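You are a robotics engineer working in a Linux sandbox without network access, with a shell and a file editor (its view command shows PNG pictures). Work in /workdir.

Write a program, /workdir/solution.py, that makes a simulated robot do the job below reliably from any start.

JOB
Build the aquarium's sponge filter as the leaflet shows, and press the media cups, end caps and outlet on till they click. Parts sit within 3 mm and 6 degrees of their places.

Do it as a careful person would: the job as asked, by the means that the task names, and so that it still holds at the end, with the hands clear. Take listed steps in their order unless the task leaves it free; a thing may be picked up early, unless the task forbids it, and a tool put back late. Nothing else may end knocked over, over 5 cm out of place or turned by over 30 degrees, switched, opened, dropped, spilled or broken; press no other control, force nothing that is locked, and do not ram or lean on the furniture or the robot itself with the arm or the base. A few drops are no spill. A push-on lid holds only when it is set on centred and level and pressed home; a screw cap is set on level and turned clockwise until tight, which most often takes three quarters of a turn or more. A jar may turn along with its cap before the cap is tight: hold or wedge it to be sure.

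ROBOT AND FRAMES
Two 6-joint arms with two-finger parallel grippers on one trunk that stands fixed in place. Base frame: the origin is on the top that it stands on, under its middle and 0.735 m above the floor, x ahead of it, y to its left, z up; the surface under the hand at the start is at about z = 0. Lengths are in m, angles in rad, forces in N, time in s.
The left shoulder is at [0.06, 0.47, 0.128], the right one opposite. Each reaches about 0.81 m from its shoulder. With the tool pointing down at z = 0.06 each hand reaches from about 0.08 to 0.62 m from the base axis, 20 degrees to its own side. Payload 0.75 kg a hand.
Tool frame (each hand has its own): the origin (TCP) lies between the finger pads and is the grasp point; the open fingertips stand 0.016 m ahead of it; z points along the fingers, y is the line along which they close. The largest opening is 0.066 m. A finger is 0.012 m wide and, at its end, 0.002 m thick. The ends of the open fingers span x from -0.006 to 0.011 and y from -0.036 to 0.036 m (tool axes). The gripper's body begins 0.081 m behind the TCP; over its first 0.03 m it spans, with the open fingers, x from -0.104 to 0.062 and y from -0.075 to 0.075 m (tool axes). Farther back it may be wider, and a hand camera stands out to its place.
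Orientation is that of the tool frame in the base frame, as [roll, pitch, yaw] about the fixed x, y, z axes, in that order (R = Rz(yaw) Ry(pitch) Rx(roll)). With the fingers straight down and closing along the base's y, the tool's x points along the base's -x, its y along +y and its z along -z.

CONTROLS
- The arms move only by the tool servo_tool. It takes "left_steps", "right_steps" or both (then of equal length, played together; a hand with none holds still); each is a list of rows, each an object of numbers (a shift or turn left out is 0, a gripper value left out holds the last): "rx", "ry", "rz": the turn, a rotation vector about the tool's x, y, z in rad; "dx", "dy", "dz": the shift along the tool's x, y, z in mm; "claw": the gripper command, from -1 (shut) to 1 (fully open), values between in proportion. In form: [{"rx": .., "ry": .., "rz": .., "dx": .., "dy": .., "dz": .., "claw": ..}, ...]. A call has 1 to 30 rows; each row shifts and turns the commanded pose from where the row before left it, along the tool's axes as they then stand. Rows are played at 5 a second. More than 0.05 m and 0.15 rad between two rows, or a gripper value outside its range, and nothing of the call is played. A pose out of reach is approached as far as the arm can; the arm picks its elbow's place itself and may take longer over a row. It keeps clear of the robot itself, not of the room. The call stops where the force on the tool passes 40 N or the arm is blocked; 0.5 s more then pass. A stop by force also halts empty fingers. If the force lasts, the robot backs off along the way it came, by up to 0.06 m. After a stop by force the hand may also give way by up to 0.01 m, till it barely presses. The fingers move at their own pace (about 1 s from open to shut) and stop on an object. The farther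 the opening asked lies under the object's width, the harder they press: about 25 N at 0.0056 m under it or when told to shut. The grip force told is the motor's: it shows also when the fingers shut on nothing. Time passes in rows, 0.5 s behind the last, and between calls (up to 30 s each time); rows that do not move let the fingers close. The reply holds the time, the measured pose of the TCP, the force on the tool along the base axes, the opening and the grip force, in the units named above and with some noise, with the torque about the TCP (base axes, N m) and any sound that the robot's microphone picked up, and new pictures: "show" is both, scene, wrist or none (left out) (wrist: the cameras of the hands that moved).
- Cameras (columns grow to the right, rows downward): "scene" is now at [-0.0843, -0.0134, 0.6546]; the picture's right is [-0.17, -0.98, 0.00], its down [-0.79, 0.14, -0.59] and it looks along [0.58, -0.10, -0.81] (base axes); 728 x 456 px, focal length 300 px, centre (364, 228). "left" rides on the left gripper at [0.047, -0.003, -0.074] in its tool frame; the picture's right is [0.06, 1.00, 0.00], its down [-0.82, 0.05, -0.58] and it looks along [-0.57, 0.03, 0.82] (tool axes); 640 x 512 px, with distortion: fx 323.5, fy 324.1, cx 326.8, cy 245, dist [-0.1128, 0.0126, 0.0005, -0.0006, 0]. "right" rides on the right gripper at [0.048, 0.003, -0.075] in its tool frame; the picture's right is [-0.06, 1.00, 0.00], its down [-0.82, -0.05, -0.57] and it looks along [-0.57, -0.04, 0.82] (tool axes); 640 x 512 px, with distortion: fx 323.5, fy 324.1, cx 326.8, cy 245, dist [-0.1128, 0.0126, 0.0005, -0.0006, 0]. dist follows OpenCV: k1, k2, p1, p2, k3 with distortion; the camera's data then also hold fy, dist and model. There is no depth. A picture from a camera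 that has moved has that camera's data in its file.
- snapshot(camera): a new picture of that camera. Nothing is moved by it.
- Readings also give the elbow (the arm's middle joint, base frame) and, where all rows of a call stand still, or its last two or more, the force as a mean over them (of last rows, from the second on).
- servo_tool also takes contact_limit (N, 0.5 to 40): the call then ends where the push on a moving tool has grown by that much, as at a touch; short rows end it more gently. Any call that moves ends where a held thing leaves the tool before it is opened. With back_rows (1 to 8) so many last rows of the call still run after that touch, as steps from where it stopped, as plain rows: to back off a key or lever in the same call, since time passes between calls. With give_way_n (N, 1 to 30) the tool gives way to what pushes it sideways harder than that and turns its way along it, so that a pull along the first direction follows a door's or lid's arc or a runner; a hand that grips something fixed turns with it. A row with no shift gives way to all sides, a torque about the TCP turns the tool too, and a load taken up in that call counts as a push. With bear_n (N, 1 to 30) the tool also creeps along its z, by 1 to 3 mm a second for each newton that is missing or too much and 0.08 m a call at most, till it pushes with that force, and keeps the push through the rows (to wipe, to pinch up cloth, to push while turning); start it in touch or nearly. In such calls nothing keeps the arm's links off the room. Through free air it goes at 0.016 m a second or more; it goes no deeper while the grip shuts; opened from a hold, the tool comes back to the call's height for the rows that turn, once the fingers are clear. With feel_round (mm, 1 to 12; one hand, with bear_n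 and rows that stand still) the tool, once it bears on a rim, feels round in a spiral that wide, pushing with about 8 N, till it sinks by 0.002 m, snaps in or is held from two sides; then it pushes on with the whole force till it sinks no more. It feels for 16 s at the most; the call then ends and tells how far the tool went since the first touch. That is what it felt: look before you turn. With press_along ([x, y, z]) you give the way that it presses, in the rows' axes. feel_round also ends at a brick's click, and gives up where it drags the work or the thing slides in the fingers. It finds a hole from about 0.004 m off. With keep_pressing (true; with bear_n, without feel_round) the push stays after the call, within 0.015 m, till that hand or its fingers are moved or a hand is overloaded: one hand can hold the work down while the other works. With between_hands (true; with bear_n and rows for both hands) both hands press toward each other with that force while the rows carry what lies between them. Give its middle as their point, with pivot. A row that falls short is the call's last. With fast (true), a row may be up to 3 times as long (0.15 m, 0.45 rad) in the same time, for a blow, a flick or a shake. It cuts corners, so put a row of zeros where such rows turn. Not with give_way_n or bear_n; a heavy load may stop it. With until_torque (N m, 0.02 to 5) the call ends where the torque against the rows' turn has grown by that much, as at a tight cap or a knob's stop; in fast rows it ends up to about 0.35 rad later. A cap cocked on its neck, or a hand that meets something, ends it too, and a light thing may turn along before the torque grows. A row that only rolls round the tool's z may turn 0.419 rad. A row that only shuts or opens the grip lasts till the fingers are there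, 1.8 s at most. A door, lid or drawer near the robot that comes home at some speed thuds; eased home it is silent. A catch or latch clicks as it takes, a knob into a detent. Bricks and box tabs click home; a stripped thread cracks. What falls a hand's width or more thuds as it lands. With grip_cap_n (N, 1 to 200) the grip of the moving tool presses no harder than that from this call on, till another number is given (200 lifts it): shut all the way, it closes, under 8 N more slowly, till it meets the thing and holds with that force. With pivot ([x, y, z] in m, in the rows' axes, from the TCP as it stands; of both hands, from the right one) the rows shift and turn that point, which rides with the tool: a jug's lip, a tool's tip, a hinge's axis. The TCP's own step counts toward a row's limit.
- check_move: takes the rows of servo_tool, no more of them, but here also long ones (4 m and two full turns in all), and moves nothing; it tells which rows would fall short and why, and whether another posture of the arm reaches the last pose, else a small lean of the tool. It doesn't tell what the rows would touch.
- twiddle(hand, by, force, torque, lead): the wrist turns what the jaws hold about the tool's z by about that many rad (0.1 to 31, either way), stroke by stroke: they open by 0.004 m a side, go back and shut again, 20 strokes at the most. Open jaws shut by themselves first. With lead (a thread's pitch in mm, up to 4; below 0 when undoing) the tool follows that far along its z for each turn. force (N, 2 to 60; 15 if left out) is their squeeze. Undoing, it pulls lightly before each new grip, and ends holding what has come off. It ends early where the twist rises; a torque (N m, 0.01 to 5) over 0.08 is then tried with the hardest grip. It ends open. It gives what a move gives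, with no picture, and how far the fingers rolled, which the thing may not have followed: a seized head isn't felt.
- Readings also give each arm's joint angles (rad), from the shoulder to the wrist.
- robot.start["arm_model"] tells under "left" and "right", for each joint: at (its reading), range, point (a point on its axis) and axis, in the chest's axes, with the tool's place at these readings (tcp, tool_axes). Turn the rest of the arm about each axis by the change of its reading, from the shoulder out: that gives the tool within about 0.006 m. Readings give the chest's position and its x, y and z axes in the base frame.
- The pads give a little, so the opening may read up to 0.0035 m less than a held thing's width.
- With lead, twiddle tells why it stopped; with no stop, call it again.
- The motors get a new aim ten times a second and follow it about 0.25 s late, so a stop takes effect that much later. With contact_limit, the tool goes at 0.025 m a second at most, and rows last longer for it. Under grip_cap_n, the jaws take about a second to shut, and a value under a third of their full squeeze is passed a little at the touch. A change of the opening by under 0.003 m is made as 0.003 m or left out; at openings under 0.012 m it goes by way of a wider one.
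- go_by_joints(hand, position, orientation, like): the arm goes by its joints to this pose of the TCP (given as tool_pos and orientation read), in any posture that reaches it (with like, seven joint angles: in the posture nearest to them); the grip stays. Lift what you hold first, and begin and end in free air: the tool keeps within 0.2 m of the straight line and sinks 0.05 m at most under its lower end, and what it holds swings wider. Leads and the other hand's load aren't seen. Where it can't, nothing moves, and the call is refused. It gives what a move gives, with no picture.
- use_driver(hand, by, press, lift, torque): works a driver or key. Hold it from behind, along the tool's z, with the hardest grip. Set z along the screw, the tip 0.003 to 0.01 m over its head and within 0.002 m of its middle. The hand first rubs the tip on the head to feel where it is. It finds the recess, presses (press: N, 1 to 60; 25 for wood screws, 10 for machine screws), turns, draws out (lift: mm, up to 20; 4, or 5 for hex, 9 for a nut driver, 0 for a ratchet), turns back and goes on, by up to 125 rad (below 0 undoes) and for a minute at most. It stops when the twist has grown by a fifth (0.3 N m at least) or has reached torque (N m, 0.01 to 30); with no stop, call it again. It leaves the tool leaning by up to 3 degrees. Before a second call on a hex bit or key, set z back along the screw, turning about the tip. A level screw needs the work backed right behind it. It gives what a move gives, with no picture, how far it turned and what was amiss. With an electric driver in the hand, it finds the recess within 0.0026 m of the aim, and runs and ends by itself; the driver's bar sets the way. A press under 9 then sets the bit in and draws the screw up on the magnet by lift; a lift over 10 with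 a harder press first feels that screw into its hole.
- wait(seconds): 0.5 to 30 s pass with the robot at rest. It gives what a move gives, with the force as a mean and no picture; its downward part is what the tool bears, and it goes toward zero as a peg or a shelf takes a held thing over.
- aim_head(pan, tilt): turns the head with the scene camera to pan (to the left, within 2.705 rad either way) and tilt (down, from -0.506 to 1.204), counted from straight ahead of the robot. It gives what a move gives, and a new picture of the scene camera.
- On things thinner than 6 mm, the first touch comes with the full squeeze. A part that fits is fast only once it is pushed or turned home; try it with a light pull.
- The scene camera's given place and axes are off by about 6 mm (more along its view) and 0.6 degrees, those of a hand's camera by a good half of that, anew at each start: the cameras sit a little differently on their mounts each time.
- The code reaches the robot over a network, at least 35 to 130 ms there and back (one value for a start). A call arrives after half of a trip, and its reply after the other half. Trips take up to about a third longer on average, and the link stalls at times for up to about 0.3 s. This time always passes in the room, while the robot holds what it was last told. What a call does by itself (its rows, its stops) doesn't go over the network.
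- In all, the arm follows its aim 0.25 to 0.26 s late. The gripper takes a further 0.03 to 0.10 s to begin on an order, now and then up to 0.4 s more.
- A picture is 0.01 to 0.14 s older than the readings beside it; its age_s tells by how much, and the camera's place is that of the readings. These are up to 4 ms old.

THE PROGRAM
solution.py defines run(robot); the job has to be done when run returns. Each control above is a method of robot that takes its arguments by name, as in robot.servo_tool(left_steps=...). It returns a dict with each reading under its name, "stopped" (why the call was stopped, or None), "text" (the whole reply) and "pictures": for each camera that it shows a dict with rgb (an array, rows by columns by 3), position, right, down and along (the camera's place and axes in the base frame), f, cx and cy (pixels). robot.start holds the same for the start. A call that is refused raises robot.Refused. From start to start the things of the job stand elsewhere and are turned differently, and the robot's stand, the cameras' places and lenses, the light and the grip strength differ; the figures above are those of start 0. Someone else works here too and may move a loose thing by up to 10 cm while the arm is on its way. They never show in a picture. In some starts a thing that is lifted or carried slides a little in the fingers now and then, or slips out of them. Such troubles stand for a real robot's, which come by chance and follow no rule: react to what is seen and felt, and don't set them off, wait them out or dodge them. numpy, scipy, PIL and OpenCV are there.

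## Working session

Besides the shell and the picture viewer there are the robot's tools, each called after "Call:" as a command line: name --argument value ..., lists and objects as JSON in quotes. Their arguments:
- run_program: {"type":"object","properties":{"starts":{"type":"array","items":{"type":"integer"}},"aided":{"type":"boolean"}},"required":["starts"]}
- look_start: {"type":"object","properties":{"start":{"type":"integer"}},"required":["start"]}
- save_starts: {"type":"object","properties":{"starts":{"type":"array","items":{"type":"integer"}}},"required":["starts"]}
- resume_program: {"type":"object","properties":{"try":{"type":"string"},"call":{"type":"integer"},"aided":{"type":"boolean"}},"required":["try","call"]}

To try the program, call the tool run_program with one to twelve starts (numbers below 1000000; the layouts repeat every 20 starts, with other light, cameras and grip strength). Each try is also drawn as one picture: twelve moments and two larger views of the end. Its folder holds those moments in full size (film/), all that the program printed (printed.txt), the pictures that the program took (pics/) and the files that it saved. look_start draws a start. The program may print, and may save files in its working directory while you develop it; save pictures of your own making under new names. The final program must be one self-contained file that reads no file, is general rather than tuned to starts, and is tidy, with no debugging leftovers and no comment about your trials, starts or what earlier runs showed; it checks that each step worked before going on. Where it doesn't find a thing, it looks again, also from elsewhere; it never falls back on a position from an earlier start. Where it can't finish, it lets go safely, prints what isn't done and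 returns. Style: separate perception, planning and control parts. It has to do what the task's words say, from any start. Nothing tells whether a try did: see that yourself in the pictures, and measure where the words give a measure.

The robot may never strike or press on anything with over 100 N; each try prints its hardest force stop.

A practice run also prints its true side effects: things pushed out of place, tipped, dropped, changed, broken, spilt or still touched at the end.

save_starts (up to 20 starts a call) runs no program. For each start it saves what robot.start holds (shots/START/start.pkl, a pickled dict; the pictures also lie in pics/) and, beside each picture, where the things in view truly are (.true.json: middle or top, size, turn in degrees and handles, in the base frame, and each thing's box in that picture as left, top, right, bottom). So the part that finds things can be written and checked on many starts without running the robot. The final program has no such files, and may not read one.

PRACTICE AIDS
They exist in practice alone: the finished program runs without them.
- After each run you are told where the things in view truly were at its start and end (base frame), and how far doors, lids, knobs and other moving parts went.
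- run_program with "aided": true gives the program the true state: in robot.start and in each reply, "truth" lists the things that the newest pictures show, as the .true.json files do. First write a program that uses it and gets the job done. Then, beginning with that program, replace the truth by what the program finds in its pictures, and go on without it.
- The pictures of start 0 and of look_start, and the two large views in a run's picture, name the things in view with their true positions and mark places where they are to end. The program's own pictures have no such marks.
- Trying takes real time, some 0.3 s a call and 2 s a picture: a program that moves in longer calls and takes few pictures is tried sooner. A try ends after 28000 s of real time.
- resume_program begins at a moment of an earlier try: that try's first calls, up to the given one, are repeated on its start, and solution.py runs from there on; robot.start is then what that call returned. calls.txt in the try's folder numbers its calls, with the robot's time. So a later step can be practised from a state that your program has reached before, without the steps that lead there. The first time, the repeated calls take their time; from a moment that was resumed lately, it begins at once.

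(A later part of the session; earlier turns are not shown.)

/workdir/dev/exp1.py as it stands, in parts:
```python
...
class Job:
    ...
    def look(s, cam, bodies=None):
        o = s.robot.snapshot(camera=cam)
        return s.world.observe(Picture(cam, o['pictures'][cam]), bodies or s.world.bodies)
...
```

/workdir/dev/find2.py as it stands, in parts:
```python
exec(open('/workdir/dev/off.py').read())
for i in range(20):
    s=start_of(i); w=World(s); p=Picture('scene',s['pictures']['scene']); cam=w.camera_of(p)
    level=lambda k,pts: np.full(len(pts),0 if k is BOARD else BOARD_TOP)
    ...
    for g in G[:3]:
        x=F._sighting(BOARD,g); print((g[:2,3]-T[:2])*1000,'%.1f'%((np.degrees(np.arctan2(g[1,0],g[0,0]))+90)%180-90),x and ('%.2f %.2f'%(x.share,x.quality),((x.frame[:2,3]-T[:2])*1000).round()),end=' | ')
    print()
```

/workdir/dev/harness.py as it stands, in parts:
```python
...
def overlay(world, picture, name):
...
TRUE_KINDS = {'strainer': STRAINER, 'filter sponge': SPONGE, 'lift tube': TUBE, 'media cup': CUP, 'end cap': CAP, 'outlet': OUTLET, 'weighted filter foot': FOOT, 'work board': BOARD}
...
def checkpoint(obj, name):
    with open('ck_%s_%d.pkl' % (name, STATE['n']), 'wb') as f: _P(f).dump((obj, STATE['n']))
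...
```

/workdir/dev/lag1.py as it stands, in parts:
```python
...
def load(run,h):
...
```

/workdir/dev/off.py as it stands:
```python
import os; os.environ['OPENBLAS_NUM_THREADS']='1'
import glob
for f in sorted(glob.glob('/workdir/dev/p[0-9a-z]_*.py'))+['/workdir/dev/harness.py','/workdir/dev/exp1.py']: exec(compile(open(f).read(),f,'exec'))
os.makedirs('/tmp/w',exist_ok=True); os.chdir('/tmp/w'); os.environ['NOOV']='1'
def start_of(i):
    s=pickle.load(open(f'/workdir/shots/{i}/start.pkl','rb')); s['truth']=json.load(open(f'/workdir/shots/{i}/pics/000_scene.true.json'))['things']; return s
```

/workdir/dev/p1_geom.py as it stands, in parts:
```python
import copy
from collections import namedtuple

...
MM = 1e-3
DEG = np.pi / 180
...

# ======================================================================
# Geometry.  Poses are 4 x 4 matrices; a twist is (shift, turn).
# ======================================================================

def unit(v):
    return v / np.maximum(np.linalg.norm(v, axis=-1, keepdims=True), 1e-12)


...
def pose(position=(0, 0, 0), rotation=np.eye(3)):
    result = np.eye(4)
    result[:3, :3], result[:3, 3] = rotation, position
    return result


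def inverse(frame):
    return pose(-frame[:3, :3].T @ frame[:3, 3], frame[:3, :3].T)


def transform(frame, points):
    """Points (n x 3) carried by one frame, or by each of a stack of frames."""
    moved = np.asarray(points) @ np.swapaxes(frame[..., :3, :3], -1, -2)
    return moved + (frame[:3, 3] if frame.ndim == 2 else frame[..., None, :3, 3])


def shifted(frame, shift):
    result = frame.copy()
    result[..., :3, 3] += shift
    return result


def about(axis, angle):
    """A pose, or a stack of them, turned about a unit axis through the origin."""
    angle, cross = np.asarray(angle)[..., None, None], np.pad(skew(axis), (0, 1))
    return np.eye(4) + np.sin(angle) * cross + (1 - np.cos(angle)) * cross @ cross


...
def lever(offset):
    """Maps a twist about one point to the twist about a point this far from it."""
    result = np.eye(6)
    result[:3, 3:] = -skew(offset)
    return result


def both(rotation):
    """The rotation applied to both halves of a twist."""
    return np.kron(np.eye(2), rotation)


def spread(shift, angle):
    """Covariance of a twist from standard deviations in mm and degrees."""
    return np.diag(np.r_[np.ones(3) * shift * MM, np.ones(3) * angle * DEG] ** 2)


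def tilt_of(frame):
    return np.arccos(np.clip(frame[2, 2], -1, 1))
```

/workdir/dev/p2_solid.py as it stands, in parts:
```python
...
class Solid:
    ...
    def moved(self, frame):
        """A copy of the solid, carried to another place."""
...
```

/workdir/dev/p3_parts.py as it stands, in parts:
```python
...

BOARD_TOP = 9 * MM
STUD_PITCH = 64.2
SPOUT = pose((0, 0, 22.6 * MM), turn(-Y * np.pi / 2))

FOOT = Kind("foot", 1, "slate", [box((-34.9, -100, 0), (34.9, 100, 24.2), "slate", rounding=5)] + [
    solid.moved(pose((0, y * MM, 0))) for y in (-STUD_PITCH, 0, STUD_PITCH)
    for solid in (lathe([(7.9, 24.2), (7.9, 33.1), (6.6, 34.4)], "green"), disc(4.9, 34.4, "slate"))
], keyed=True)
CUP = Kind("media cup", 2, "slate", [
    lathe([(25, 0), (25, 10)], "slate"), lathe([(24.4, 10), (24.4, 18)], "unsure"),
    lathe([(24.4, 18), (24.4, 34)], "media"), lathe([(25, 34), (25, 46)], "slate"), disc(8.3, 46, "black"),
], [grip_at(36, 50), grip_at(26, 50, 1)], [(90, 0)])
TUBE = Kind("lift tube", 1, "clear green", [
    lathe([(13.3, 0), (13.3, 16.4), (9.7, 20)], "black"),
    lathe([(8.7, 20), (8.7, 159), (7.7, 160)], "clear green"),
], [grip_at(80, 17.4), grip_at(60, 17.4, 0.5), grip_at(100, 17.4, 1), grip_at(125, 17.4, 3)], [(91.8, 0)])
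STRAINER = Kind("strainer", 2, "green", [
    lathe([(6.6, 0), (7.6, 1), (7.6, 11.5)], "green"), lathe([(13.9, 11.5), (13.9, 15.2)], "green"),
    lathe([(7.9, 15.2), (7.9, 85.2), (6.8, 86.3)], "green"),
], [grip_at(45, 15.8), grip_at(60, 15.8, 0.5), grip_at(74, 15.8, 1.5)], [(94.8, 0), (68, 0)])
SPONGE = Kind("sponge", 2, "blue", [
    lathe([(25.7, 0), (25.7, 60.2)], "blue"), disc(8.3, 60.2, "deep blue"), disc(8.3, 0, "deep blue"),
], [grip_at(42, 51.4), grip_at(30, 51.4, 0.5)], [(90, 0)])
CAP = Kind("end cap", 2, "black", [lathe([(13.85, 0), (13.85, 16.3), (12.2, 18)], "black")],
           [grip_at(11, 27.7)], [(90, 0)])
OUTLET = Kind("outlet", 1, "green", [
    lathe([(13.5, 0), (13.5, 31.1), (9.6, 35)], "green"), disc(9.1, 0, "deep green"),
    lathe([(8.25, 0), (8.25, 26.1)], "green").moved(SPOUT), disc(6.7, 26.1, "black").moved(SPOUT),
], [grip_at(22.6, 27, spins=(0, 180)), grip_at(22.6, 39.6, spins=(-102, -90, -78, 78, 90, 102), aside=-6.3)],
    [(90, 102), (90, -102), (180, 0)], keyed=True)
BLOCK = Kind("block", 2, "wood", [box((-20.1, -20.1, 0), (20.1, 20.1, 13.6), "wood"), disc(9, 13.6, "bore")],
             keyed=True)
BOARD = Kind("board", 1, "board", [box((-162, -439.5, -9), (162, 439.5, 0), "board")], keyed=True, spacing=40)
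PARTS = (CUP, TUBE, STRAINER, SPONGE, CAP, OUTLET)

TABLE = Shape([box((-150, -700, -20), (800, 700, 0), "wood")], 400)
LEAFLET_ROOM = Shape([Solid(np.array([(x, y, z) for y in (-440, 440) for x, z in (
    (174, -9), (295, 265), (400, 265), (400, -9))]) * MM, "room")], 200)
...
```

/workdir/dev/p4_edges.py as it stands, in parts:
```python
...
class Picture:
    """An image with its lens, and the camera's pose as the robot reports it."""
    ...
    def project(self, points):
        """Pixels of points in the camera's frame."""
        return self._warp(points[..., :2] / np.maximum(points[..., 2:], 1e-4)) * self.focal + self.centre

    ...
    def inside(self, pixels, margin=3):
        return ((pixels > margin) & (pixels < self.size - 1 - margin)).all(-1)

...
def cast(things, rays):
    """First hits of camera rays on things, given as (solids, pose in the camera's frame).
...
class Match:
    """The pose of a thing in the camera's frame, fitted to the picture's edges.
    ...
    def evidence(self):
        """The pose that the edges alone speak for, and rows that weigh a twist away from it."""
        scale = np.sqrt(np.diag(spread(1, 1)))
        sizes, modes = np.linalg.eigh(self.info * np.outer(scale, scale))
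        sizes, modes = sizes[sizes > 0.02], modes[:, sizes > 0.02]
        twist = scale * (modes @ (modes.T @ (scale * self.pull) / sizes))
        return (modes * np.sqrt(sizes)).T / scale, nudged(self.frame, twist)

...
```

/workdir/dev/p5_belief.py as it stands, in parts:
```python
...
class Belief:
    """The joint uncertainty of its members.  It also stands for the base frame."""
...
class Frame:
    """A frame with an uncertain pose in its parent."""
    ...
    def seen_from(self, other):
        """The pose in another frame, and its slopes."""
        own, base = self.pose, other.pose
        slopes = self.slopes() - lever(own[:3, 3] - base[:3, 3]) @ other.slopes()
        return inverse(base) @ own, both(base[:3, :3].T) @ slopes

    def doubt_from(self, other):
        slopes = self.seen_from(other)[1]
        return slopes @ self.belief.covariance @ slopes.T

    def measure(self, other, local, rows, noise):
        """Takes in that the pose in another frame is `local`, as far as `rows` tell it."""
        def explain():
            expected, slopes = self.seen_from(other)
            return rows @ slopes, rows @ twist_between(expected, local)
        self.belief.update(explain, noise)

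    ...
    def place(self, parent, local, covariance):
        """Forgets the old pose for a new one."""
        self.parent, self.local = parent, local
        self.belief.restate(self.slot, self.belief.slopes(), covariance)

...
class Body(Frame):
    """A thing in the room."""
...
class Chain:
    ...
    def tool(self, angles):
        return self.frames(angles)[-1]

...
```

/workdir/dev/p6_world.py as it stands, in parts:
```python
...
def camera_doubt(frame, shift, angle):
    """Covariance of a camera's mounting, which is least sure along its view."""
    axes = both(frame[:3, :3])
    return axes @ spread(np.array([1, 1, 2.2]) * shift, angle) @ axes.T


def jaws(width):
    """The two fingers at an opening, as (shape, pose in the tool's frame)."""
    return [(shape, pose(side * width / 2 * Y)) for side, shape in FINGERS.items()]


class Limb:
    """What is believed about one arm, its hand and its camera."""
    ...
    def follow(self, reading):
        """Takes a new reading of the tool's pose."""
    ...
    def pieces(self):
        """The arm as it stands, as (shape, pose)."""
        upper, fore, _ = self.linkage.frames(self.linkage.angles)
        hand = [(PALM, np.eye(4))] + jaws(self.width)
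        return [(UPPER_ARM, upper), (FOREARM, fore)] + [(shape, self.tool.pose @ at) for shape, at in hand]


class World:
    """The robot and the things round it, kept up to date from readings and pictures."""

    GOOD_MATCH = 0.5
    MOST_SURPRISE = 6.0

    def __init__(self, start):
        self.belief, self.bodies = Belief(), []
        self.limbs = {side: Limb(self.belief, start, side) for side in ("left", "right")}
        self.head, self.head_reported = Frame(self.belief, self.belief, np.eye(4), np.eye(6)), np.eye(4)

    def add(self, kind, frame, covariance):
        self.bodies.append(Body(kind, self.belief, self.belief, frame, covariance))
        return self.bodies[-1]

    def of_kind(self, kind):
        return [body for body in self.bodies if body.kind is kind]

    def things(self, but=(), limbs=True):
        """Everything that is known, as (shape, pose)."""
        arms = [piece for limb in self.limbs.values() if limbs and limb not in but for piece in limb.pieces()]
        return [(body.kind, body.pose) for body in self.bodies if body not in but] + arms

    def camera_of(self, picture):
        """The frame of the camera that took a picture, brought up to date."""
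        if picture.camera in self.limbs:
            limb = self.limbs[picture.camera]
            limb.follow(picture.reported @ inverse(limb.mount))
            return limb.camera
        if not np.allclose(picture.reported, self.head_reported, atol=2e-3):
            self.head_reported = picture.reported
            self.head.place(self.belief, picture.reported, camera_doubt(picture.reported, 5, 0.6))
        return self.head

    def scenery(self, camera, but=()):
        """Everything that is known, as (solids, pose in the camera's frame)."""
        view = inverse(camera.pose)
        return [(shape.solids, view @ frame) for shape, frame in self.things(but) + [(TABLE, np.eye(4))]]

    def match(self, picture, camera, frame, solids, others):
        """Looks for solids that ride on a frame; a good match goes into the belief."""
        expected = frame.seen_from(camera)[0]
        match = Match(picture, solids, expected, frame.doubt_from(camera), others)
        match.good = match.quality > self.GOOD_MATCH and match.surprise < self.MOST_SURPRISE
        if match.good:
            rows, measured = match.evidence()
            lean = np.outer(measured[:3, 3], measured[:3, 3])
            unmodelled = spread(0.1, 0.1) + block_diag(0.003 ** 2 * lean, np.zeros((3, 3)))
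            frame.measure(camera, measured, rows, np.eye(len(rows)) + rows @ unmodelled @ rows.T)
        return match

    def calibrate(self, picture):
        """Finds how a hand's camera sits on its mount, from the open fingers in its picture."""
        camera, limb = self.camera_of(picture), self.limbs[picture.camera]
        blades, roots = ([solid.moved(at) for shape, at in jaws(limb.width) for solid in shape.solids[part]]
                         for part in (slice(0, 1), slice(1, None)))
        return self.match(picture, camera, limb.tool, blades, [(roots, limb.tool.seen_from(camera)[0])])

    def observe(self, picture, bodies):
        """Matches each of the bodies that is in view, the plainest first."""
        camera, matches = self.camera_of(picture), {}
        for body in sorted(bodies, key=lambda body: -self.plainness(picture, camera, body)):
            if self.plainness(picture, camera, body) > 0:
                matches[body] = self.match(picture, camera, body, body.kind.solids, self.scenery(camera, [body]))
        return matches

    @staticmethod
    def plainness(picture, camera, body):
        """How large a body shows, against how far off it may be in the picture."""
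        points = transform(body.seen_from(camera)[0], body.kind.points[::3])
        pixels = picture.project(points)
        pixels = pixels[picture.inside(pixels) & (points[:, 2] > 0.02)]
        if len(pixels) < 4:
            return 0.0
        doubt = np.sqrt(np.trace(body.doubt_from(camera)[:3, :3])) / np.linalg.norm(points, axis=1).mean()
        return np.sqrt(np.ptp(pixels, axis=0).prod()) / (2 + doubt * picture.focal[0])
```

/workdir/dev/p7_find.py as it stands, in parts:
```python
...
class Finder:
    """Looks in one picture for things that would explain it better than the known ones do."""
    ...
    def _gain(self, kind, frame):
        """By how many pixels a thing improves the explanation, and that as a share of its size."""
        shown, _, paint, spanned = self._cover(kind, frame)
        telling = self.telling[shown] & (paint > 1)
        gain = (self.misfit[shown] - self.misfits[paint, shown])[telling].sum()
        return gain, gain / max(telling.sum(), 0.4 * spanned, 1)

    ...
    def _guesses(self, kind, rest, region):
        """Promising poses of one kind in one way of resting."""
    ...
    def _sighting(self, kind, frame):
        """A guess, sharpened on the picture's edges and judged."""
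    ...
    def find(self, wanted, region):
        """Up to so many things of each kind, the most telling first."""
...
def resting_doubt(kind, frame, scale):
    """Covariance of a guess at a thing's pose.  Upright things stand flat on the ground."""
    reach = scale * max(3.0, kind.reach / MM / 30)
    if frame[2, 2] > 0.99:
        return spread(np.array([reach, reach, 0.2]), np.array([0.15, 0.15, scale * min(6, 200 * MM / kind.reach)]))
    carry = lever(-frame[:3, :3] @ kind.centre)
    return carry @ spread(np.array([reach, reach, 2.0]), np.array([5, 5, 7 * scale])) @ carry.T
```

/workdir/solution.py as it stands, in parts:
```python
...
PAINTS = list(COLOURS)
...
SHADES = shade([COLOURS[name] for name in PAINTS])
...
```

```bash
cd /workdir/dev; cat > find3.py <<'E'
exec(open('/workdir/dev/off.py').read())
for i in (0,1,6,10):
    s=start_of(i); w=World(s); p=Picture('scene',s['pictures']['scene']); cam=w.camera_of(p)
    level=lambda k,pts: np.full(len(pts),0 if k is BOARD else BOARD_TOP)
    for f in Finder(p,cam.pose,w.scenery(cam),level).find({BOARD:1},lambda q:(q[:,0]>0.1)&(q[:,0]<0.7)&(abs(q[:,1])<0.4)):
        b=w.add(BOARD,f.frame,resting_doubt(BOARD,f.frame,1))
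    inv=inverse(b.pose); F=Finder(p,cam.pose,w.scenery(cam),level)
    G=F._guesses(CAP,CAP.rests[0],lambda q:(abs(transform(inv,q)[:,:2])<(0.165,0.45)).all(1))
    print(i,[t['centre'][:2] for t in s['truth'] if t['name']=='end cap'])
    for g in G:
        x=F._sighting(CAP,g); print('   ',g[:2,3]*1000,np.array(F._gain(CAP,g)),x and ('%.2f %.2f'%(x.share,x.quality)))
E
python3 find3.py
```

```text
0 [[0.44, 0.271], [0.293, -0.323]]
    [351.19 -57.4 ] [92.4  0.8] 0.74 0.21
    [335.32  22.38] [93.22  0.76] 0.74 0.10
    [ 329.8  -103.06] [89.31  0.77] 0.78 0.43
    [322.06  62.29] [92.4   0.75] 0.70 0.40
    [332.   -59.32] [89.69  0.77] 0.74 0.07
    [346.35  19.16] [92.64  0.79] 0.74 0.31
    [320.77   1.13] [88.4   0.71] 0.71 0.06
1 [[0.372, 0.27], [0.437, -0.353]]
    [359.    39.62] [107.81   0.76] 0.72 0.29
    [337.14  42.23] [106.94   0.72] 0.68 0.25
    [335.82 -86.4 ] [107.22   0.73] 0.72 0.52
    [342.53 -24.11] [103.88   0.72] 0.68 0.23
    [337.03 -43.21] [104.58   0.72] 0.67 0.21
    [337.81  28.15] [104.39   0.72] 0.72 0.00
    [350.34 -42.16] [103.97   0.73] 0.68 0.23
6 [[0.445, 0.325], [0.514, -0.097]]
    [350.77 -54.65] [119.51   0.84] 0.79 0.37
    [339.63 -98.28] [117.68   0.81] 0.69 0.47
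    [368.71 -49.27] [111.44   0.83] 0.82 0.21
    [355.28 -38.58] [112.57   0.8 ] 0.75 0.24
    [349.8    8.77] [106.52   0.76] 0.72 0.37
    [337.25 -72.27] [106.08   0.74] 0.74 0.25
    [364.79  13.96] [103.05   0.76] 0.73 0.18
10 [[0.397, 0.316], [0.287, -0.317]]
    [329.   -35.09] [116.97   0.66] 0.64 0.17
    [345.59 -55.35] [124.95   0.72] 0.71 0.26
    [348.69  21.91] [122.53   0.69] 0.64 0.26
    [ 338.58 -102.17] [119.11   0.7 ] 0.70 0.37
    [340.53 -56.38] [124.72   0.71] 0.66 0.25
    [360.95  15.82] [118.84   0.68] 0.67 0.24
    [328.36  32.49] [120.87   0.65] 0.60 0.25
```

```bash
cd /workdir; python3 - <<'E'
import pickle,glob,json
for r in ('008','009'):
    L=pickle.load(open(glob.glob(f'runs/{r}*/log.pkl')[0],'rb'))
    for n,k,o in L:
        if 'heard' in o['text'] or o.get('stopped'): print(r,n,[x for x in o if not x.startswith(('left','right','chest'))],o.get('heard'),'|',o.get('stopped'),'|',[l for l in o['text'].split('\n') if not l.startswith(('time_s', 'left', 'right', 'chest', 'head'))])
for i in range(20):
    T=json.load(open(f'shots/{i}/pics/000_scene.true.json'))['things']
    print(i,[(t['name'][-6:],[round(c*1000) for c in t['centre']],t['tilt']) for t in T if t['name'] in('strainer','outlet')])
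print(T[3])
E
```

```text
008 servo_tool ['stopped', 'text', 'time_s', 'head pan, tilt', 'heard', 'truth', 'pictures'] snap | None | ['heard: snap']
009 servo_tool ['stopped', 'text', 'time_s', 'head pan, tilt', 'stops so far', 'stopped in row 4 (left hand)', 'truth', 'pictures'] None | stopped in row 4 (left hand): the force on the tool passed its limit at 43 N (the readings are from after the stop); the commanded pose is now the measured one | ['stops so far: 1, the hardest at 43 N', 'stopped in row 4 (left hand): the force on the tool passed its limit at 43 N (the readings are from after the stop); the commanded pose is now the measured one']
009 servo_tool ['stopped', 'text', 'time_s', 'head pan, tilt', 'stops so far', 'stopped in row 4 (right hand)', 'truth', 'pictures'] None | stopped in row 4 (right hand): the force on the tool passed its limit at 46 N (the readings are from after the stop); the commanded pose is now the measured one | ['stops so far: 2, the hardest at 46 N', 'stopped in row 4 (right hand): the force on the tool passed its limit at 46 N (the readings are from after the stop); the commanded pose is now the measured one']
0 [('rainer', [288, 119, 52], 0), ('rainer', [416, -150, 52], 0), ('outlet', [476, -123, 21], 90)]
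1 [('rainer', [494, -144, 52], 0), ('rainer', [412, -146, 52], 0), ('outlet', [415, -100, 21], 90)]
2 [('rainer', [484, 120, 52], 0), ('rainer', [419, -113, 35], 66), ('outlet', [414, -82, 21], 90)]
3 [('rainer', [416, 201, 52], 0), ('rainer', [454, -116, 52], 0), ('outlet', [480, -45, 21], 90)]
4 [('rainer', [341, 175, 52], 0), ('rainer', [288, -217, 52], 0), ('outlet', [415, -78, 21], 90)]
5 [('rainer', [454, 146, 52], 0), ('rainer', [486, -224, 52], 0), ('outlet', [430, -24, 21], 90)]
6 [('rainer', [505, 160, 52], 0), ('rainer', [417, -39, 52], 0), ('outlet', [503, -39, 21], 90)]
7 [('rainer', [473, -139, 52], 0), ('rainer', [350, -167, 52], 0), ('outlet', [454, -84, 21], 90)]
8 [('rainer', [306, 201, 52], 0), ('rainer', [495, -145, 52], 0), ('outlet', [438, -165, 21], 90)]
9 [('rainer', [512, 86, 52], 0), ('rainer', [311, 64, 20], 95), ('outlet', [425, -122, 21], 90)]
10 [('rainer', [342, 126, 52], 0), ('rainer', [487, -244, 52], 0), ('outlet', [420, -234, 21], 90)]
11 [('rainer', [330, 115, 52], 0), ('rainer', [273, -88, 52], 0), ('outlet', [457, -186, 21], 90)]
12 [('rainer', [448, 221, 52], 0), ('rainer', [508, 24, 52], 0), ('outlet', [453, -7, 21], 90)]
13 [('rainer', [504, 97, 52], 0), ('rainer', [489, -219, 20], 95), ('outlet', [507, -157, 21], 90)]
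14 [('rainer', [432, 98, 52], 0), ('rainer', [272, -41, 52], 0), ('outlet', [372, -224, 22], 90)]
15 [('rainer', [444, 200, 52], 0), ('rainer', [272, 34, 52], 0), ('outlet', [435, -97, 21], 90)]
16 [('rainer', [339, -172, 52], 0), ('rainer', [408, -26, 52], 0), ('outlet', [503, -200, 21], 90)]
17 [('rainer', [491, 96, 52], 0), ('rainer', [299, -110, 52], 0), ('outlet', [472, -114, 21], 90)]
18 [('rainer', [389, 63, 52], 0), ('rainer', [411, -12, 52], 0), ('outlet', [419, -109, 21], 90)]
19 [('rainer', [489, -61, 52], 0), ('rainer', [469, -120, 52], 0), ('outlet', [421, -101, 21], 90)]
{'name': 'filter sponge', 'centre': [0.425, -0.296, 0.039], 'size': [0.052, 0.051, 0.06], 'yaw': 123.0, 'tilt': 0, 'foot_top_z': [0.009, 0.069], 'box': [387, 130, 409, 162]}
```

```bash
cd /workdir/dev; cat > p7_find.py <<'E'


# ======================================================================
# Perception, part 3: finding things whose place is not known.
# ======================================================================

WORK_PLACE = np.array([0.35, 0])

Sighting = namedtuple("Sighting", "kind frame gain share quality")


class Finder:
    """Looks in one picture for things that would explain it better than the known ones do."""

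    LEAST_SHARE = 0.3
    LEAST_QUALITY = 0.55

    def __init__(self, picture, view, scenery, level):
        """`view` is the camera's pose; `level` gives the height of the ground at points."""
        self.picture, self.view, self.scenery, self.level = picture, view, list(scenery), level
        self.stride = 1 if picture.camera == "scene" else 2
        columns, rows = np.meshgrid(*(np.arange(0, n, self.stride) for n in picture.size))
        self.grid = rows.shape
        self.rays = picture.rays(np.stack([columns, rows], -1).reshape(-1, 2).astype(float))
        _, self.depth, paint = cast(self.scenery, self.rays)
        shades = picture.shades[rows, columns].reshape(-1, 3)
        ground = paint == PAINTS.index("board")
        if ground.sum() < 2000:
            spots = transform(view, self.rays * np.minimum(self.depth, 9)[:, None])
            ground |= (paint == PAINTS.index("wood")) & (np.abs(spots[:, :2] - WORK_PLACE) < (0.1, 0.25)).all(1)
        if ground.any():
            shades = shades - np.median(shades[ground], 0)
        self.misfits = np.array([self._misfit(shades, look) for look in SHADES])
        self.misfits[:2] = 0.5
        self.misfit = self.misfits[paint, np.arange(len(paint))]
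        self.telling = paint > 1

    @staticmethod
    def _misfit(shades, look):
        """From 0 to 1: how unlike a paint each pixel is."""
        tolerance = np.r_[0.5, [0.06 + 0.2 * np.hypot(*look[1:])] * 2].astype(np.float32)
        return 1 - np.exp(-0.25 * (((shades - look) / tolerance) ** 2).sum(1))

    def _cover(self, kind, frame):
        """The pixels that a thing would take, with their depth and paint; and how many it spans."""
        which, depth, paint = cast([(kind.solids, inverse(self.view) @ frame)], self.rays)
        shown = np.flatnonzero((depth < self.depth + 2 * MM) & (which == 0))
        return shown, depth[shown], paint[shown], (which == 0).sum()

    def gain(self, kind, frame):
        """By how many pixels a thing improves the explanation, and that as a share of its size."""
        shown, _, paint, spanned = self._cover(kind, frame)
        telling = self.telling[shown] & (paint > 1)
        gain = (self.misfit[shown] - self.misfits[paint, shown])[telling].sum()
        return gain, gain / max(telling.sum(), 0.4 * spanned, 1)

    def _rough_gains(self, kind, frames):
        """About the same for many poses, from points on the surface."""
        points, normals, paints = kind.samples
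        seen = inverse(self.view) @ frames
        points, normals = transform(seen, points), normals @ np.swapaxes(seen[:, :3, :3], 1, 2)
        distance = np.linalg.norm(points, axis=2)
        area = np.clip(-(points * normals).sum(2), 0, None) / distance ** 3
        pixels = self.picture.project(points)
        column, row = np.moveaxis(np.rint(pixels / self.stride).astype(int), -1, 0)
        at = np.ravel_multi_index((row, column), self.grid, mode="clip")
        counts = self.picture.inside(pixels, 0) & self.telling[at] & (distance < self.depth[at] + 4 * MM)
        return (area * counts * (self.misfit[at] - self.misfits[paints, at])).sum(1)

    def _guesses(self, kind, rest, region):
        """Promising poses of one kind in one way of resting."""
        middle = transform(rest, kind.centre)[2]
        gains = (self.misfit - self.misfits[kind.paint]) * self.telling
        rays = self.rays[gains > 0.45] @ self.view[:3, :3].T
        rays, eye = rays[rays[:, 2] < -0.2], self.view[:3, 3]
        spots = eye + rays * (BOARD_TOP + middle - eye[2]) / rays[:, 2:]
        spots = eye + rays * (self.level(kind, spots) + middle - eye[2])[:, None] / rays[:, 2:]
        pitch = max(7 * MM, kind.reach / 8)
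        cells, sizes = np.unique(np.rint(spots[region(spots), :2] / pitch), axis=0, return_counts=True)
        spots = cells[np.argsort(-sizes)[:400]] * pitch
        yaws = np.arange(0, 360, 20) * DEG if kind.keyed or rest[2, 2] ** 2 < 0.9 else [0.0]
        trials = np.array([(*spot, yaw) for spot in spots for yaw in yaws]).reshape(-1, 3)
        if not len(trials):
            return []

        def frames(trials):
            lifts = np.c_[trials[:, :2], self.level(kind, trials)]
            return shifted(about(Z, trials[:, 2]) @ rest, lifts)

        def gains_of(trials):
            return np.concatenate([self._rough_gains(kind, frames(trials[first:first + 1000]))
                                   for first in range(0, len(trials), 1000)])

        random, gains, guesses = np.random.default_rng(0), gains_of(trials), []
        while gains.max() > 0 and len(guesses) < 2 * kind.count + 3:
            best = trials[gains.argmax()]
            turned = np.cos(trials[:, 2] - best[2]) < 0.5
            gains[(np.linalg.norm(trials[:, :2] - best[:2], axis=1) < kind.reach) & ~turned] = 0
            for scale in (0.6, 0.3, 0.15):
                near = best + np.vstack([np.zeros(3), random.normal(size=(50, 3))]) * scale * (pitch, pitch, 0.35)
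                best = near[gains_of(near).argmax()]
            guesses.append(frames(best[None])[0])
        return guesses

    def _sighting(self, kind, frame):
        """A guess, sharpened on the picture's edges and judged."""
        if self.gain(kind, frame)[1] < 0.6 * self.LEAST_SHARE:
            return None
        back = inverse(self.view)
        doubt = both(back[:3, :3]) @ resting_doubt(kind, frame, 1.0) @ both(back[:3, :3]).T
        match = Match(self.picture, kind.solids, back @ frame, doubt, self.scenery)
        frame = self.view @ match.frame
        return Sighting(kind, frame, *self.gain(kind, frame), match.quality)

    def find(self, wanted, region):
        """Up to so many things of each kind.  Large things go first, lest small ones are seen in them."""
        wanted = Counter(wanted)
        for kinds in ((BOARD,), (FOOT,), (SPONGE, CUP, BLOCK), (TUBE, STRAINER, OUTLET), (CAP,)):
            sightings = [self._sighting(kind, frame) for kind in kinds if wanted[kind] > 0
                         for rest in kind.rests for frame in self._guesses(kind, rest, region)]
            while sightings := [s for s in sightings if s and wanted[s.kind] > 0
                                and s.share > self.LEAST_SHARE and s.quality > self.LEAST_QUALITY]:
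                best = max(sightings, key=lambda s: s.gain * (1 + s.quality))
                yield best
                wanted[best.kind] -= 1
                self._accept(best)
                sightings = [Sighting(s.kind, s.frame, *self.gain(s.kind, s.frame), s.quality) for s in sightings]

    def _accept(self, sighting):
        shown, self.depth[shown], paint, _ = self._cover(sighting.kind, sighting.frame)
        self.misfit[shown], self.telling[shown] = self.misfits[paint, shown], sighting.kind is BOARD
        self.scenery.append((sighting.kind.solids, inverse(self.view) @ sighting.frame))


def resting_doubt(kind, frame, scale):
    """Covariance of a guess at a thing's pose.  Upright things stand flat on the ground."""
    reach = scale * max(3.0, kind.reach / MM / 30)
    if frame[2, 2] > 0.99:
        return spread(np.array([reach, reach, 0.2]), np.array([0.15, 0.15, scale * min(6, 200 * MM / kind.reach)]))
    carry = lever(-frame[:3, :3] @ kind.centre)
    return carry @ spread(np.array([reach, reach, 2.0]), np.array([5, 5, 7 * scale])) @ carry.T
E
git init -q . 2>/dev/null; mv p7_find.py p6_find.py; mv p6_world.py p7_world.py
sed -i 's/from collections import namedtuple/from collections import Counter, namedtuple/' p1_geom.py
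python3 - <<'E'
s=open('p7_world.py').read()
head='''

# ======================================================================
# Perception, part 4: what is known about the robot and the things round it.
# ======================================================================

'''
s=head+s.lstrip('\n')
s=s[:s.index('class World:')]+'''class World:
    """The robot and the things round it, kept up to date from readings and pictures.

    A body's parent tells its state: the base frame if it is loose, a tool if it is
    held, the foot if it has been put on.
    """

    GOOD_MATCH = 0.5
    MOST_SURPRISE = 6.0
    PLAIN_VIEW = 20

    def __init__(self, start):
        self.belief, self.bodies = Belief(), []
        self.limbs = {side: Limb(self.belief, start, side) for side in ("left", "right")}
        self.head, self.head_reported = Frame(self.belief, self.belief, np.eye(4), np.eye(6)), np.eye(4)

    def of_kind(self, kind):
        return [body for body in self.bodies if body.kind is kind]

    def loose(self, *kinds):
        return [body for body in self.bodies if body.kind in kinds and body.parent is self.belief]

    def missing(self):
        return Counter({kind: kind.count - len(self.of_kind(kind)) for kind in KINDS})

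    def things(self, but=(), limbs=True):
        """Everything that is known, as (shape, pose)."""
        arms = [piece for limb in self.limbs.values() if limbs and limb not in but for piece in limb.pieces()]
        room = [(TABLE, np.eye(4))] + [(LEAFLET_ROOM, board.pose) for board in self.of_kind(BOARD)]
        return [(body.kind, body.pose) for body in self.bodies if body not in but] + arms + room

    def over(self, kind, spots, margin=0.0):
        """Which of the spots lie above a box-shaped thing of this kind."""
        result = np.zeros(len(spots), bool)
        for body in self.of_kind(kind):
            local = (spots[:, :2] - body.pose[:2, 3]) @ body.pose[:2, :2]
            result |= (np.abs(local) < kind.points[:, :2].max(0) + margin).all(1)
        return result

    def level(self, kind, spots):
        """The height of what a thing would rest on at each spot."""
        if kind is BOARD:
            return np.zeros(len(spots))
        raised = FOOT_TOP * self.over(FOOT, spots, -5 * MM) if kind in PARTS else 0.0
        return BOARD_TOP * self.over(BOARD, spots, 3 * MM) + raised

    def camera_of(self, picture):
        """The frame of the camera that took a picture, brought up to date."""
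        if picture.camera in self.limbs:
            limb = self.limbs[picture.camera]
            limb.follow(picture.reported @ inverse(limb.mount))
            return limb.camera
        if not np.allclose(picture.reported, self.head_reported, atol=2e-3):
            self.head_reported = picture.reported
            self.head.place(self.belief, picture.reported, camera_doubt(picture.reported, 5, 0.6))
        return self.head

    def scenery(self, camera, but=()):
        """Everything that is known, as (solids, pose in the camera's frame)."""
        view = inverse(camera.pose)
        return [(shape.solids, view @ frame) for shape, frame in self.things(but)]

    def match(self, picture, camera, frame, solids, others):
        """Looks for solids that ride on a frame; a good match goes into the belief."""
        expected = frame.seen_from(camera)[0]
        match = Match(picture, solids, expected, frame.doubt_from(camera), others)
        match.good = match.quality > self.GOOD_MATCH and match.surprise < self.MOST_SURPRISE
        if match.good:
            rows, measured = match.evidence()
            lean = np.outer(measured[:3, 3], measured[:3, 3])
            unmodelled = spread(0.1, 0.1) + block_diag(0.003 ** 2 * lean, np.zeros((3, 3)))
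            frame.measure(camera, measured, rows, np.eye(len(rows)) + rows @ unmodelled @ rows.T)
        return match

    def calibrate(self, picture):
        """Finds how a hand's camera sits on its mount, from the open fingers in its picture."""
        camera, limb = self.camera_of(picture), self.limbs[picture.camera]
        blades, roots = ([solid.moved(at) for shape, at in jaws(limb.width) for solid in shape.solids[part]]
                         for part in (slice(0, 1), slice(1, None)))
        return self.match(picture, camera, limb.tool, blades, [(roots, limb.tool.seen_from(camera)[0])])

    def observe(self, picture, bodies):
        """Matches each of the bodies that is in view, the plainest first."""
        camera, matches = self.camera_of(picture), {}
        for body in sorted(bodies, key=lambda body: -self.plainness(picture, camera, body)):
            if self.plainness(picture, camera, body) > 0:
                matches[body] = self.match(picture, camera, body, body.kind.solids, self.scenery(camera, [body]))
        return matches

    @staticmethod
    def plainness(picture, camera, body):
        """How large a body shows, against how far off it may be in the picture."""
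        points = transform(body.seen_from(camera)[0], body.kind.points[::3])
        pixels = picture.project(points)
        pixels = pixels[picture.inside(pixels) & (points[:, 2] > 0.02)]
        if len(pixels) < 4:
            return 0.0
        doubt = np.sqrt(np.trace(body.doubt_from(camera)[:3, :3])) / np.linalg.norm(points, axis=1).mean()
        return np.sqrt(np.ptp(pixels, axis=0).prod()) / (2 + doubt * picture.focal[0])

    def review(self, picture, afresh=(), margin=0.0):
        """Matches everything in view, and looks anew for what is missing or not where it was.

        The bodies in `afresh` are looked for anew in any case.  The search goes as far as
        `margin` beyond the board.  Returns the bodies that were seen.
        """
        matches = self.observe(picture, self.bodies)
        doubted = [body for body in self.loose(FOOT, *PARTS) if body in matches
                   and matches[body].count >= self.PLAIN_VIEW and (body in afresh or not matches[body].good)]
        seen = {body for body, match in matches.items() if match.good}
        wanted = self.missing() + Counter(body.kind for body in doubted)
        if not wanted:
            return seen
        camera = self.camera_of(picture)
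        view = camera.pose
        finder = Finder(picture, view, self.scenery(camera, doubted), self.level)
        gone = [body for body in doubted if body not in seen and finder.gain(body.kind, body.pose)[1] < 0.1]

        def region(spots):
            if self.of_kind(BOARD):
                return self.over(BOARD, spots, margin + 10 * MM)
            return (np.abs(spots[:, :2] - WORK_PLACE) < (0.25, 0.4)).all(1)

        for sighting in finder.find(wanted, region):
            former = [body for body in doubted if body.kind is sighting.kind]
            body = min(former, key=lambda body: np.linalg.norm((body.pose - sighting.frame)[:3, 3]), default=None)
            doubted = [other for other in doubted if other is not body]
            seen.add(self._take_in(picture, camera, sighting, inverse(view) @ sighting.frame, body))
        self.bodies = [body for body in self.bodies if not (body in gone and body in doubted and body.kind in PARTS)]
        return seen

    def _take_in(self, picture, camera, sighting, seen, body):
        """Puts a body, a new one if none is given, where it was sighted."""
        kind, frame = sighting.kind, sighting.frame
        if kind in (FOOT, BOARD) and frame[0, 0] < 0:
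            frame, seen = frame @ about(Z, np.pi), seen @ about(Z, np.pi)
        if body is None:
            body = Body(kind, self.belief, self.belief, frame, np.eye(6))
            self.bodies.append(body)
        body.place(self.belief, frame, resting_doubt(kind, frame, 10))
        along_view = block_diag(0.02 ** 2 * np.outer(seen[:3, 3], seen[:3, 3]), np.zeros((3, 3)))
        body.measure(camera, seen, np.eye(6), spread(1.5 + 10 * kind.reach, 3) + along_view)
        self.observe(picture, [body])
        return body
'''
open('p7_world.py','w').write(s)
s=open('p3_parts.py').read()
s=s.replace('BOARD_TOP = 9 * MM\n','BOARD_TOP = 9 * MM\nFOOT_TOP = 24.2 * MM\n')
s=s.replace('PARTS = (CUP, TUBE, STRAINER, SPONGE, CAP, OUTLET)\n','PARTS = (CUP, TUBE, STRAINER, SPONGE, CAP, OUTLET)\nKINDS = (BOARD, BLOCK, FOOT, *PARTS)\n')
open('p3_parts.py','w').write(s)
E
cat > off.py <<'E'
import os; os.environ['OPENBLAS_NUM_THREADS']='1'
import glob
for f in sorted(glob.glob('/workdir/dev/p[0-9a-z]_*.py'))+['/workdir/dev/harness.py']: exec(compile(open(f).read(),f,'exec'))
os.makedirs('/tmp/w',exist_ok=True); os.chdir('/tmp/w'); os.environ['NOOV']='1'
def start_of(i):
    s=pickle.load(open(f'/workdir/shots/{i}/start.pkl','rb')); s['truth']=json.load(open(f'/workdir/shots/{i}/pics/000_scene.true.json'))['things']; return s
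E
cat > find1.py <<'E'
exec(open('/workdir/dev/off.py').read())
for i in map(int,sys.argv[1:]):
    s=start_of(i); w=World(s); t=time.time(); P={c:Picture(c,s['pictures'][c]) for c in ('scene','left','right')}
    for c in ('left','right'): w.calibrate(P[c])
    w.review(P['scene']); n=len(w.bodies); t1=time.time()
    for c in ('left','right'): w.observe(P[c],w.bodies)
    for c in ('left','right'): w.review(P[c])
    print(i,'%.1f %.1f'%(t1-t,time.time()-t1),n,len(w.bodies),'missing',[k.name for k in +w.missing()],end=': ')
    for b in w.bodies:
        c=transform(b.pose,b.kind.centre); T=[(np.linalg.norm(c[:2]-t['centre'][:2]),t['tilt']) for t in s['truth'] if TRUE_KINDS.get(t['name']) is b.kind]
        d,tl=min(T) if T else (0,0); bad=d>0.012 or abs(tl-tilt_of(b.pose)/DEG)>10
        print('%s%s %d%s'%('!!' if bad else '',b.kind.name.split()[-1][:3],d*1000,' t%d'%(tilt_of(b.pose)/DEG) if bad else ''),end=', ')
    print()
    for c in P: overlay(w,P[c],'%03d%s'%(i,c[0]))
    checkpoint(w,'w%d'%i)
E
(python3 find1.py 0 1 2 3 4 5 6 7 8 9 > /tmp/f1 2>&1 & python3 find1.py 10 11 12 13 14 15 16 17 18 19 > /tmp/f2 2>&1; wait); cat /tmp/f1 /tmp/f2
```

```text
0 4.0 1.5 14 14 missing []: boa 5, foo 7, spo 7, spo 8, blo 0, cup 7, blo 0, cup 7, tub 6, str 7, str 8, out 7, !!cap 7 t76, !!cap 12 t80, 
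1 3.8 1.7 13 14 missing []: boa 5, foo 6, spo 5, spo 9, cup 5, cup 7, blo 0, blo 0, str 5, out 6, str 6, !!cap 7 t80, !!cap 9 t79, tub 7, 
2 4.1 1.8 14 14 missing []: boa 3, foo 5, spo 6, spo 5, cup 7, blo 0, blo 0, cup 4, str 6, str 5, out 6, tub 4, !!cap 5 t80, !!cap 8 t99, 
3 4.1 1.5 14 14 missing []: boa 4, foo 5, spo 6, spo 5, cup 4, blo 0, blo 0, cup 6, tub 6, out 5, str 5, str 5, !!cap 4 t79, cap 5, 
4 4.0 1.4 14 14 missing []: boa 6, foo 7, spo 7, spo 7, blo 0, cup 7, blo 0, cup 7, tub 7, str 7, str 6, out 7, !!cap 4 t80, !!cap 7 t78, 
5 4.0 1.4 14 14 missing []: boa 6, foo 6, spo 7, spo 5, blo 0, blo 0, cup 5, cup 5, tub 5, str 6, out 5, !!str 30 t97, !!cap 5 t71, !!cap 10 t73, 
6 3.9 1.9 13 14 missing []: boa 6, foo 4, spo 4, spo 5, cup 4, cup 6, blo 0, blo 0, tub 6, str 4, str 4, out 6, !!cap 0 t94, cap 5, 
7 3.8 1.9 14 14 missing []: boa 3, foo 4, spo 4, spo 3, cup 3, blo 0, cup 4, blo 0, tub 3, out 4, str 4, str 4, !!cap 11 t86, !!cap 5 t99, 
8 4.1 1.6 14 14 missing []: boa 4, foo 2, spo 4, spo 1, cup 4, blo 0, blo 0, cup 2, tub 3, str 1, out 5, str 2, cap 5, cap 1, 
9 4.0 1.4 14 14 missing []: !!boa 14 t0, foo 10, !!spo 17 t0, spo 6, cup 7, blo 0, blo 0, !!cup 16 t0, !!tub 12 t0, str 8, !!out 13 t92, !!str 37 t105, !!cap 15 t0, !!cap 5 t105, 
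10 4.5 1.0 14 14 missing []: boa 3, foo 2, spo 1, spo 4, blo 0, cup 2, blo 0, cup 1, tub 2, str 2, out 4, str 3, !!cap 5 t82, !!cap 4 t103, 
11 4.2 2.0 14 14 missing []: boa 3, foo 4, spo 3, spo 5, cup 4, blo 0, blo 0, cup 3, tub 3, str 4, out 3, str 3, !!cap 4 t103, !!cap 4 t80, 
12 3.9 1.2 14 14 missing []: boa 6, foo 7, spo 9, spo 7, cup 9, cup 7, blo 0, blo 0, tub 6, out 7, str 7, str 9, !!cap 6 t79, !!cap 14 t100, 
13 3.8 2.5 13 14 missing []: boa 7, foo 6, spo 8, spo 5, cup 5, blo 0, blo 0, cup 7, tub 6, str 8, str 5, !!cap 6 t108, cap 5, out 8, 
14 3.6 1.6 14 14 missing []: boa 5, foo 4, spo 5, spo 4, blo 0, cup 3, blo 0, cup 5, tub 4, out 4, str 4, str 4, cap 5, !!cap 3 t99, 
15 4.1 1.8 14 14 missing []: boa 7, foo 6, spo 5, spo 7, cup 5, blo 0, cup 6, blo 0, tub 7, out 7, str 5, str 5, !!cap 5 t75, cap 7, 
16 3.9 1.7 14 14 missing []: boa 7, foo 5, spo 4, spo 8, cup 5, blo 0, cup 7, blo 0, tub 7, str 5, out 6, str 6, !!cap 4 t100, cap 9, 
17 4.3 2.2 14 14 missing []: boa 7, foo 6, spo 3, spo 9, cup 5, cup 6, blo 0, blo 0, tub 6, str 8, str 4, out 9, cap 9, !!cap 5 t101, 
18 4.2 2.0 14 14 missing []: boa 4, foo 6, spo 6, cup 5, spo 6, blo 0, cup 6, blo 0, tub 5, str 7, out 6, str 6, cap 6, !!cap 10 t74, 
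19 3.8 1.9 14 14 missing []: boa 3, foo 2, spo 1, spo 2, blo 0, cup 3, blo 0, cup 1, tub 2, !!str 30 t93, !!str 23 t88, out 3, cap 1, cap 2, 
```

```bash
cd /workdir/dev; python3 - <<'E'
s=open('p6_find.py').read()
s=s.replace("best = max(sightings, key=lambda s: s.gain * (1 + s.quality))","best = max(sightings, key=self._merit)")
s=s.replace('''    def _accept(self''','''    @staticmethod
    def _merit(sighting):
        """Where a thing shows too small to tell how it rests, it is taken to stand upright."""
        return (sighting.gain + 6 * np.sqrt(sighting.gain) * upright(sighting.frame)) * (1 + sighting.quality)

    def _accept(self''')
s=s.replace("if frame[2, 2] > 0.99:","if upright(frame):")
open('p6_find.py','w').write(s)
s=open('p1_geom.py').read()
s+='''

def upright(frame):
    return tilt_of(frame) < 8 * DEG
'''
open('p1_geom.py','w').write(s)
E
(python3 find1.py 0 1 2 3 4 5 6 7 8 9 > /tmp/f1 2>&1 & python3 find1.py 10 11 12 13 14 15 16 17 18 19 > /tmp/f2 2>&1; wait); cat /tmp/f1 /tmp/f2 | sed -E 's/ [a-z]{3} [0-9]+,//g'; cd /tmp/w; python3 - <<'E'
import cv2,numpy as np
ims=[cv2.resize(cv2.imread(f'ov_{n}.jpg'),None,fx=.7,fy=.7,interpolation=cv2.INTER_AREA) for n in ('009l','009r','002r','019r')]
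cv2.imwrite('/tmp/a.png',np.vstack([np.hstack(ims[:2]),np.hstack(ims[2:])]))
E
```

```text
0 5.2 2.8 14 14 missing []: 
1 4.8 3.1 13 14 missing []: !!cap 9 t79, 
2 4.5 2.7 14 14 missing []: !!cap 8 t99, 
3 5.0 1.5 14 14 missing []: 
4 4.9 2.4 14 14 missing []: !!cap 14 t0, 
5 4.8 1.8 14 14 missing []: 
6 4.8 2.0 13 14 missing []: 
7 4.7 2.9 14 14 missing []: !!cap 11 t98, 
8 5.1 2.1 14 14 missing []: !!out 4 t0, 
9 5.2 4.7 14 14 missing []: !!boa 12 t0, !!spo 15 t0, !!cup 14 t0, !!out 10 t0, !!cap 13 t0, 
10 5.7 2.0 14 14 missing []: 
11 5.2 1.8 14 14 missing []: 
12 4.7 2.6 14 14 missing []: !!cap 15 t98, 
13 4.5 2.7 13 14 missing []: !!out 4 t0, 
14 4.5 2.4 14 14 missing []: !!cap 4 t99, 
15 5.0 1.9 14 14 missing []: 
16 4.8 2.0 14 14 missing []: 
17 5.2 2.3 14 14 missing []: 
18 5.3 2.3 14 14 missing []: 
19 4.8 3.1 14 14 missing []: 
```

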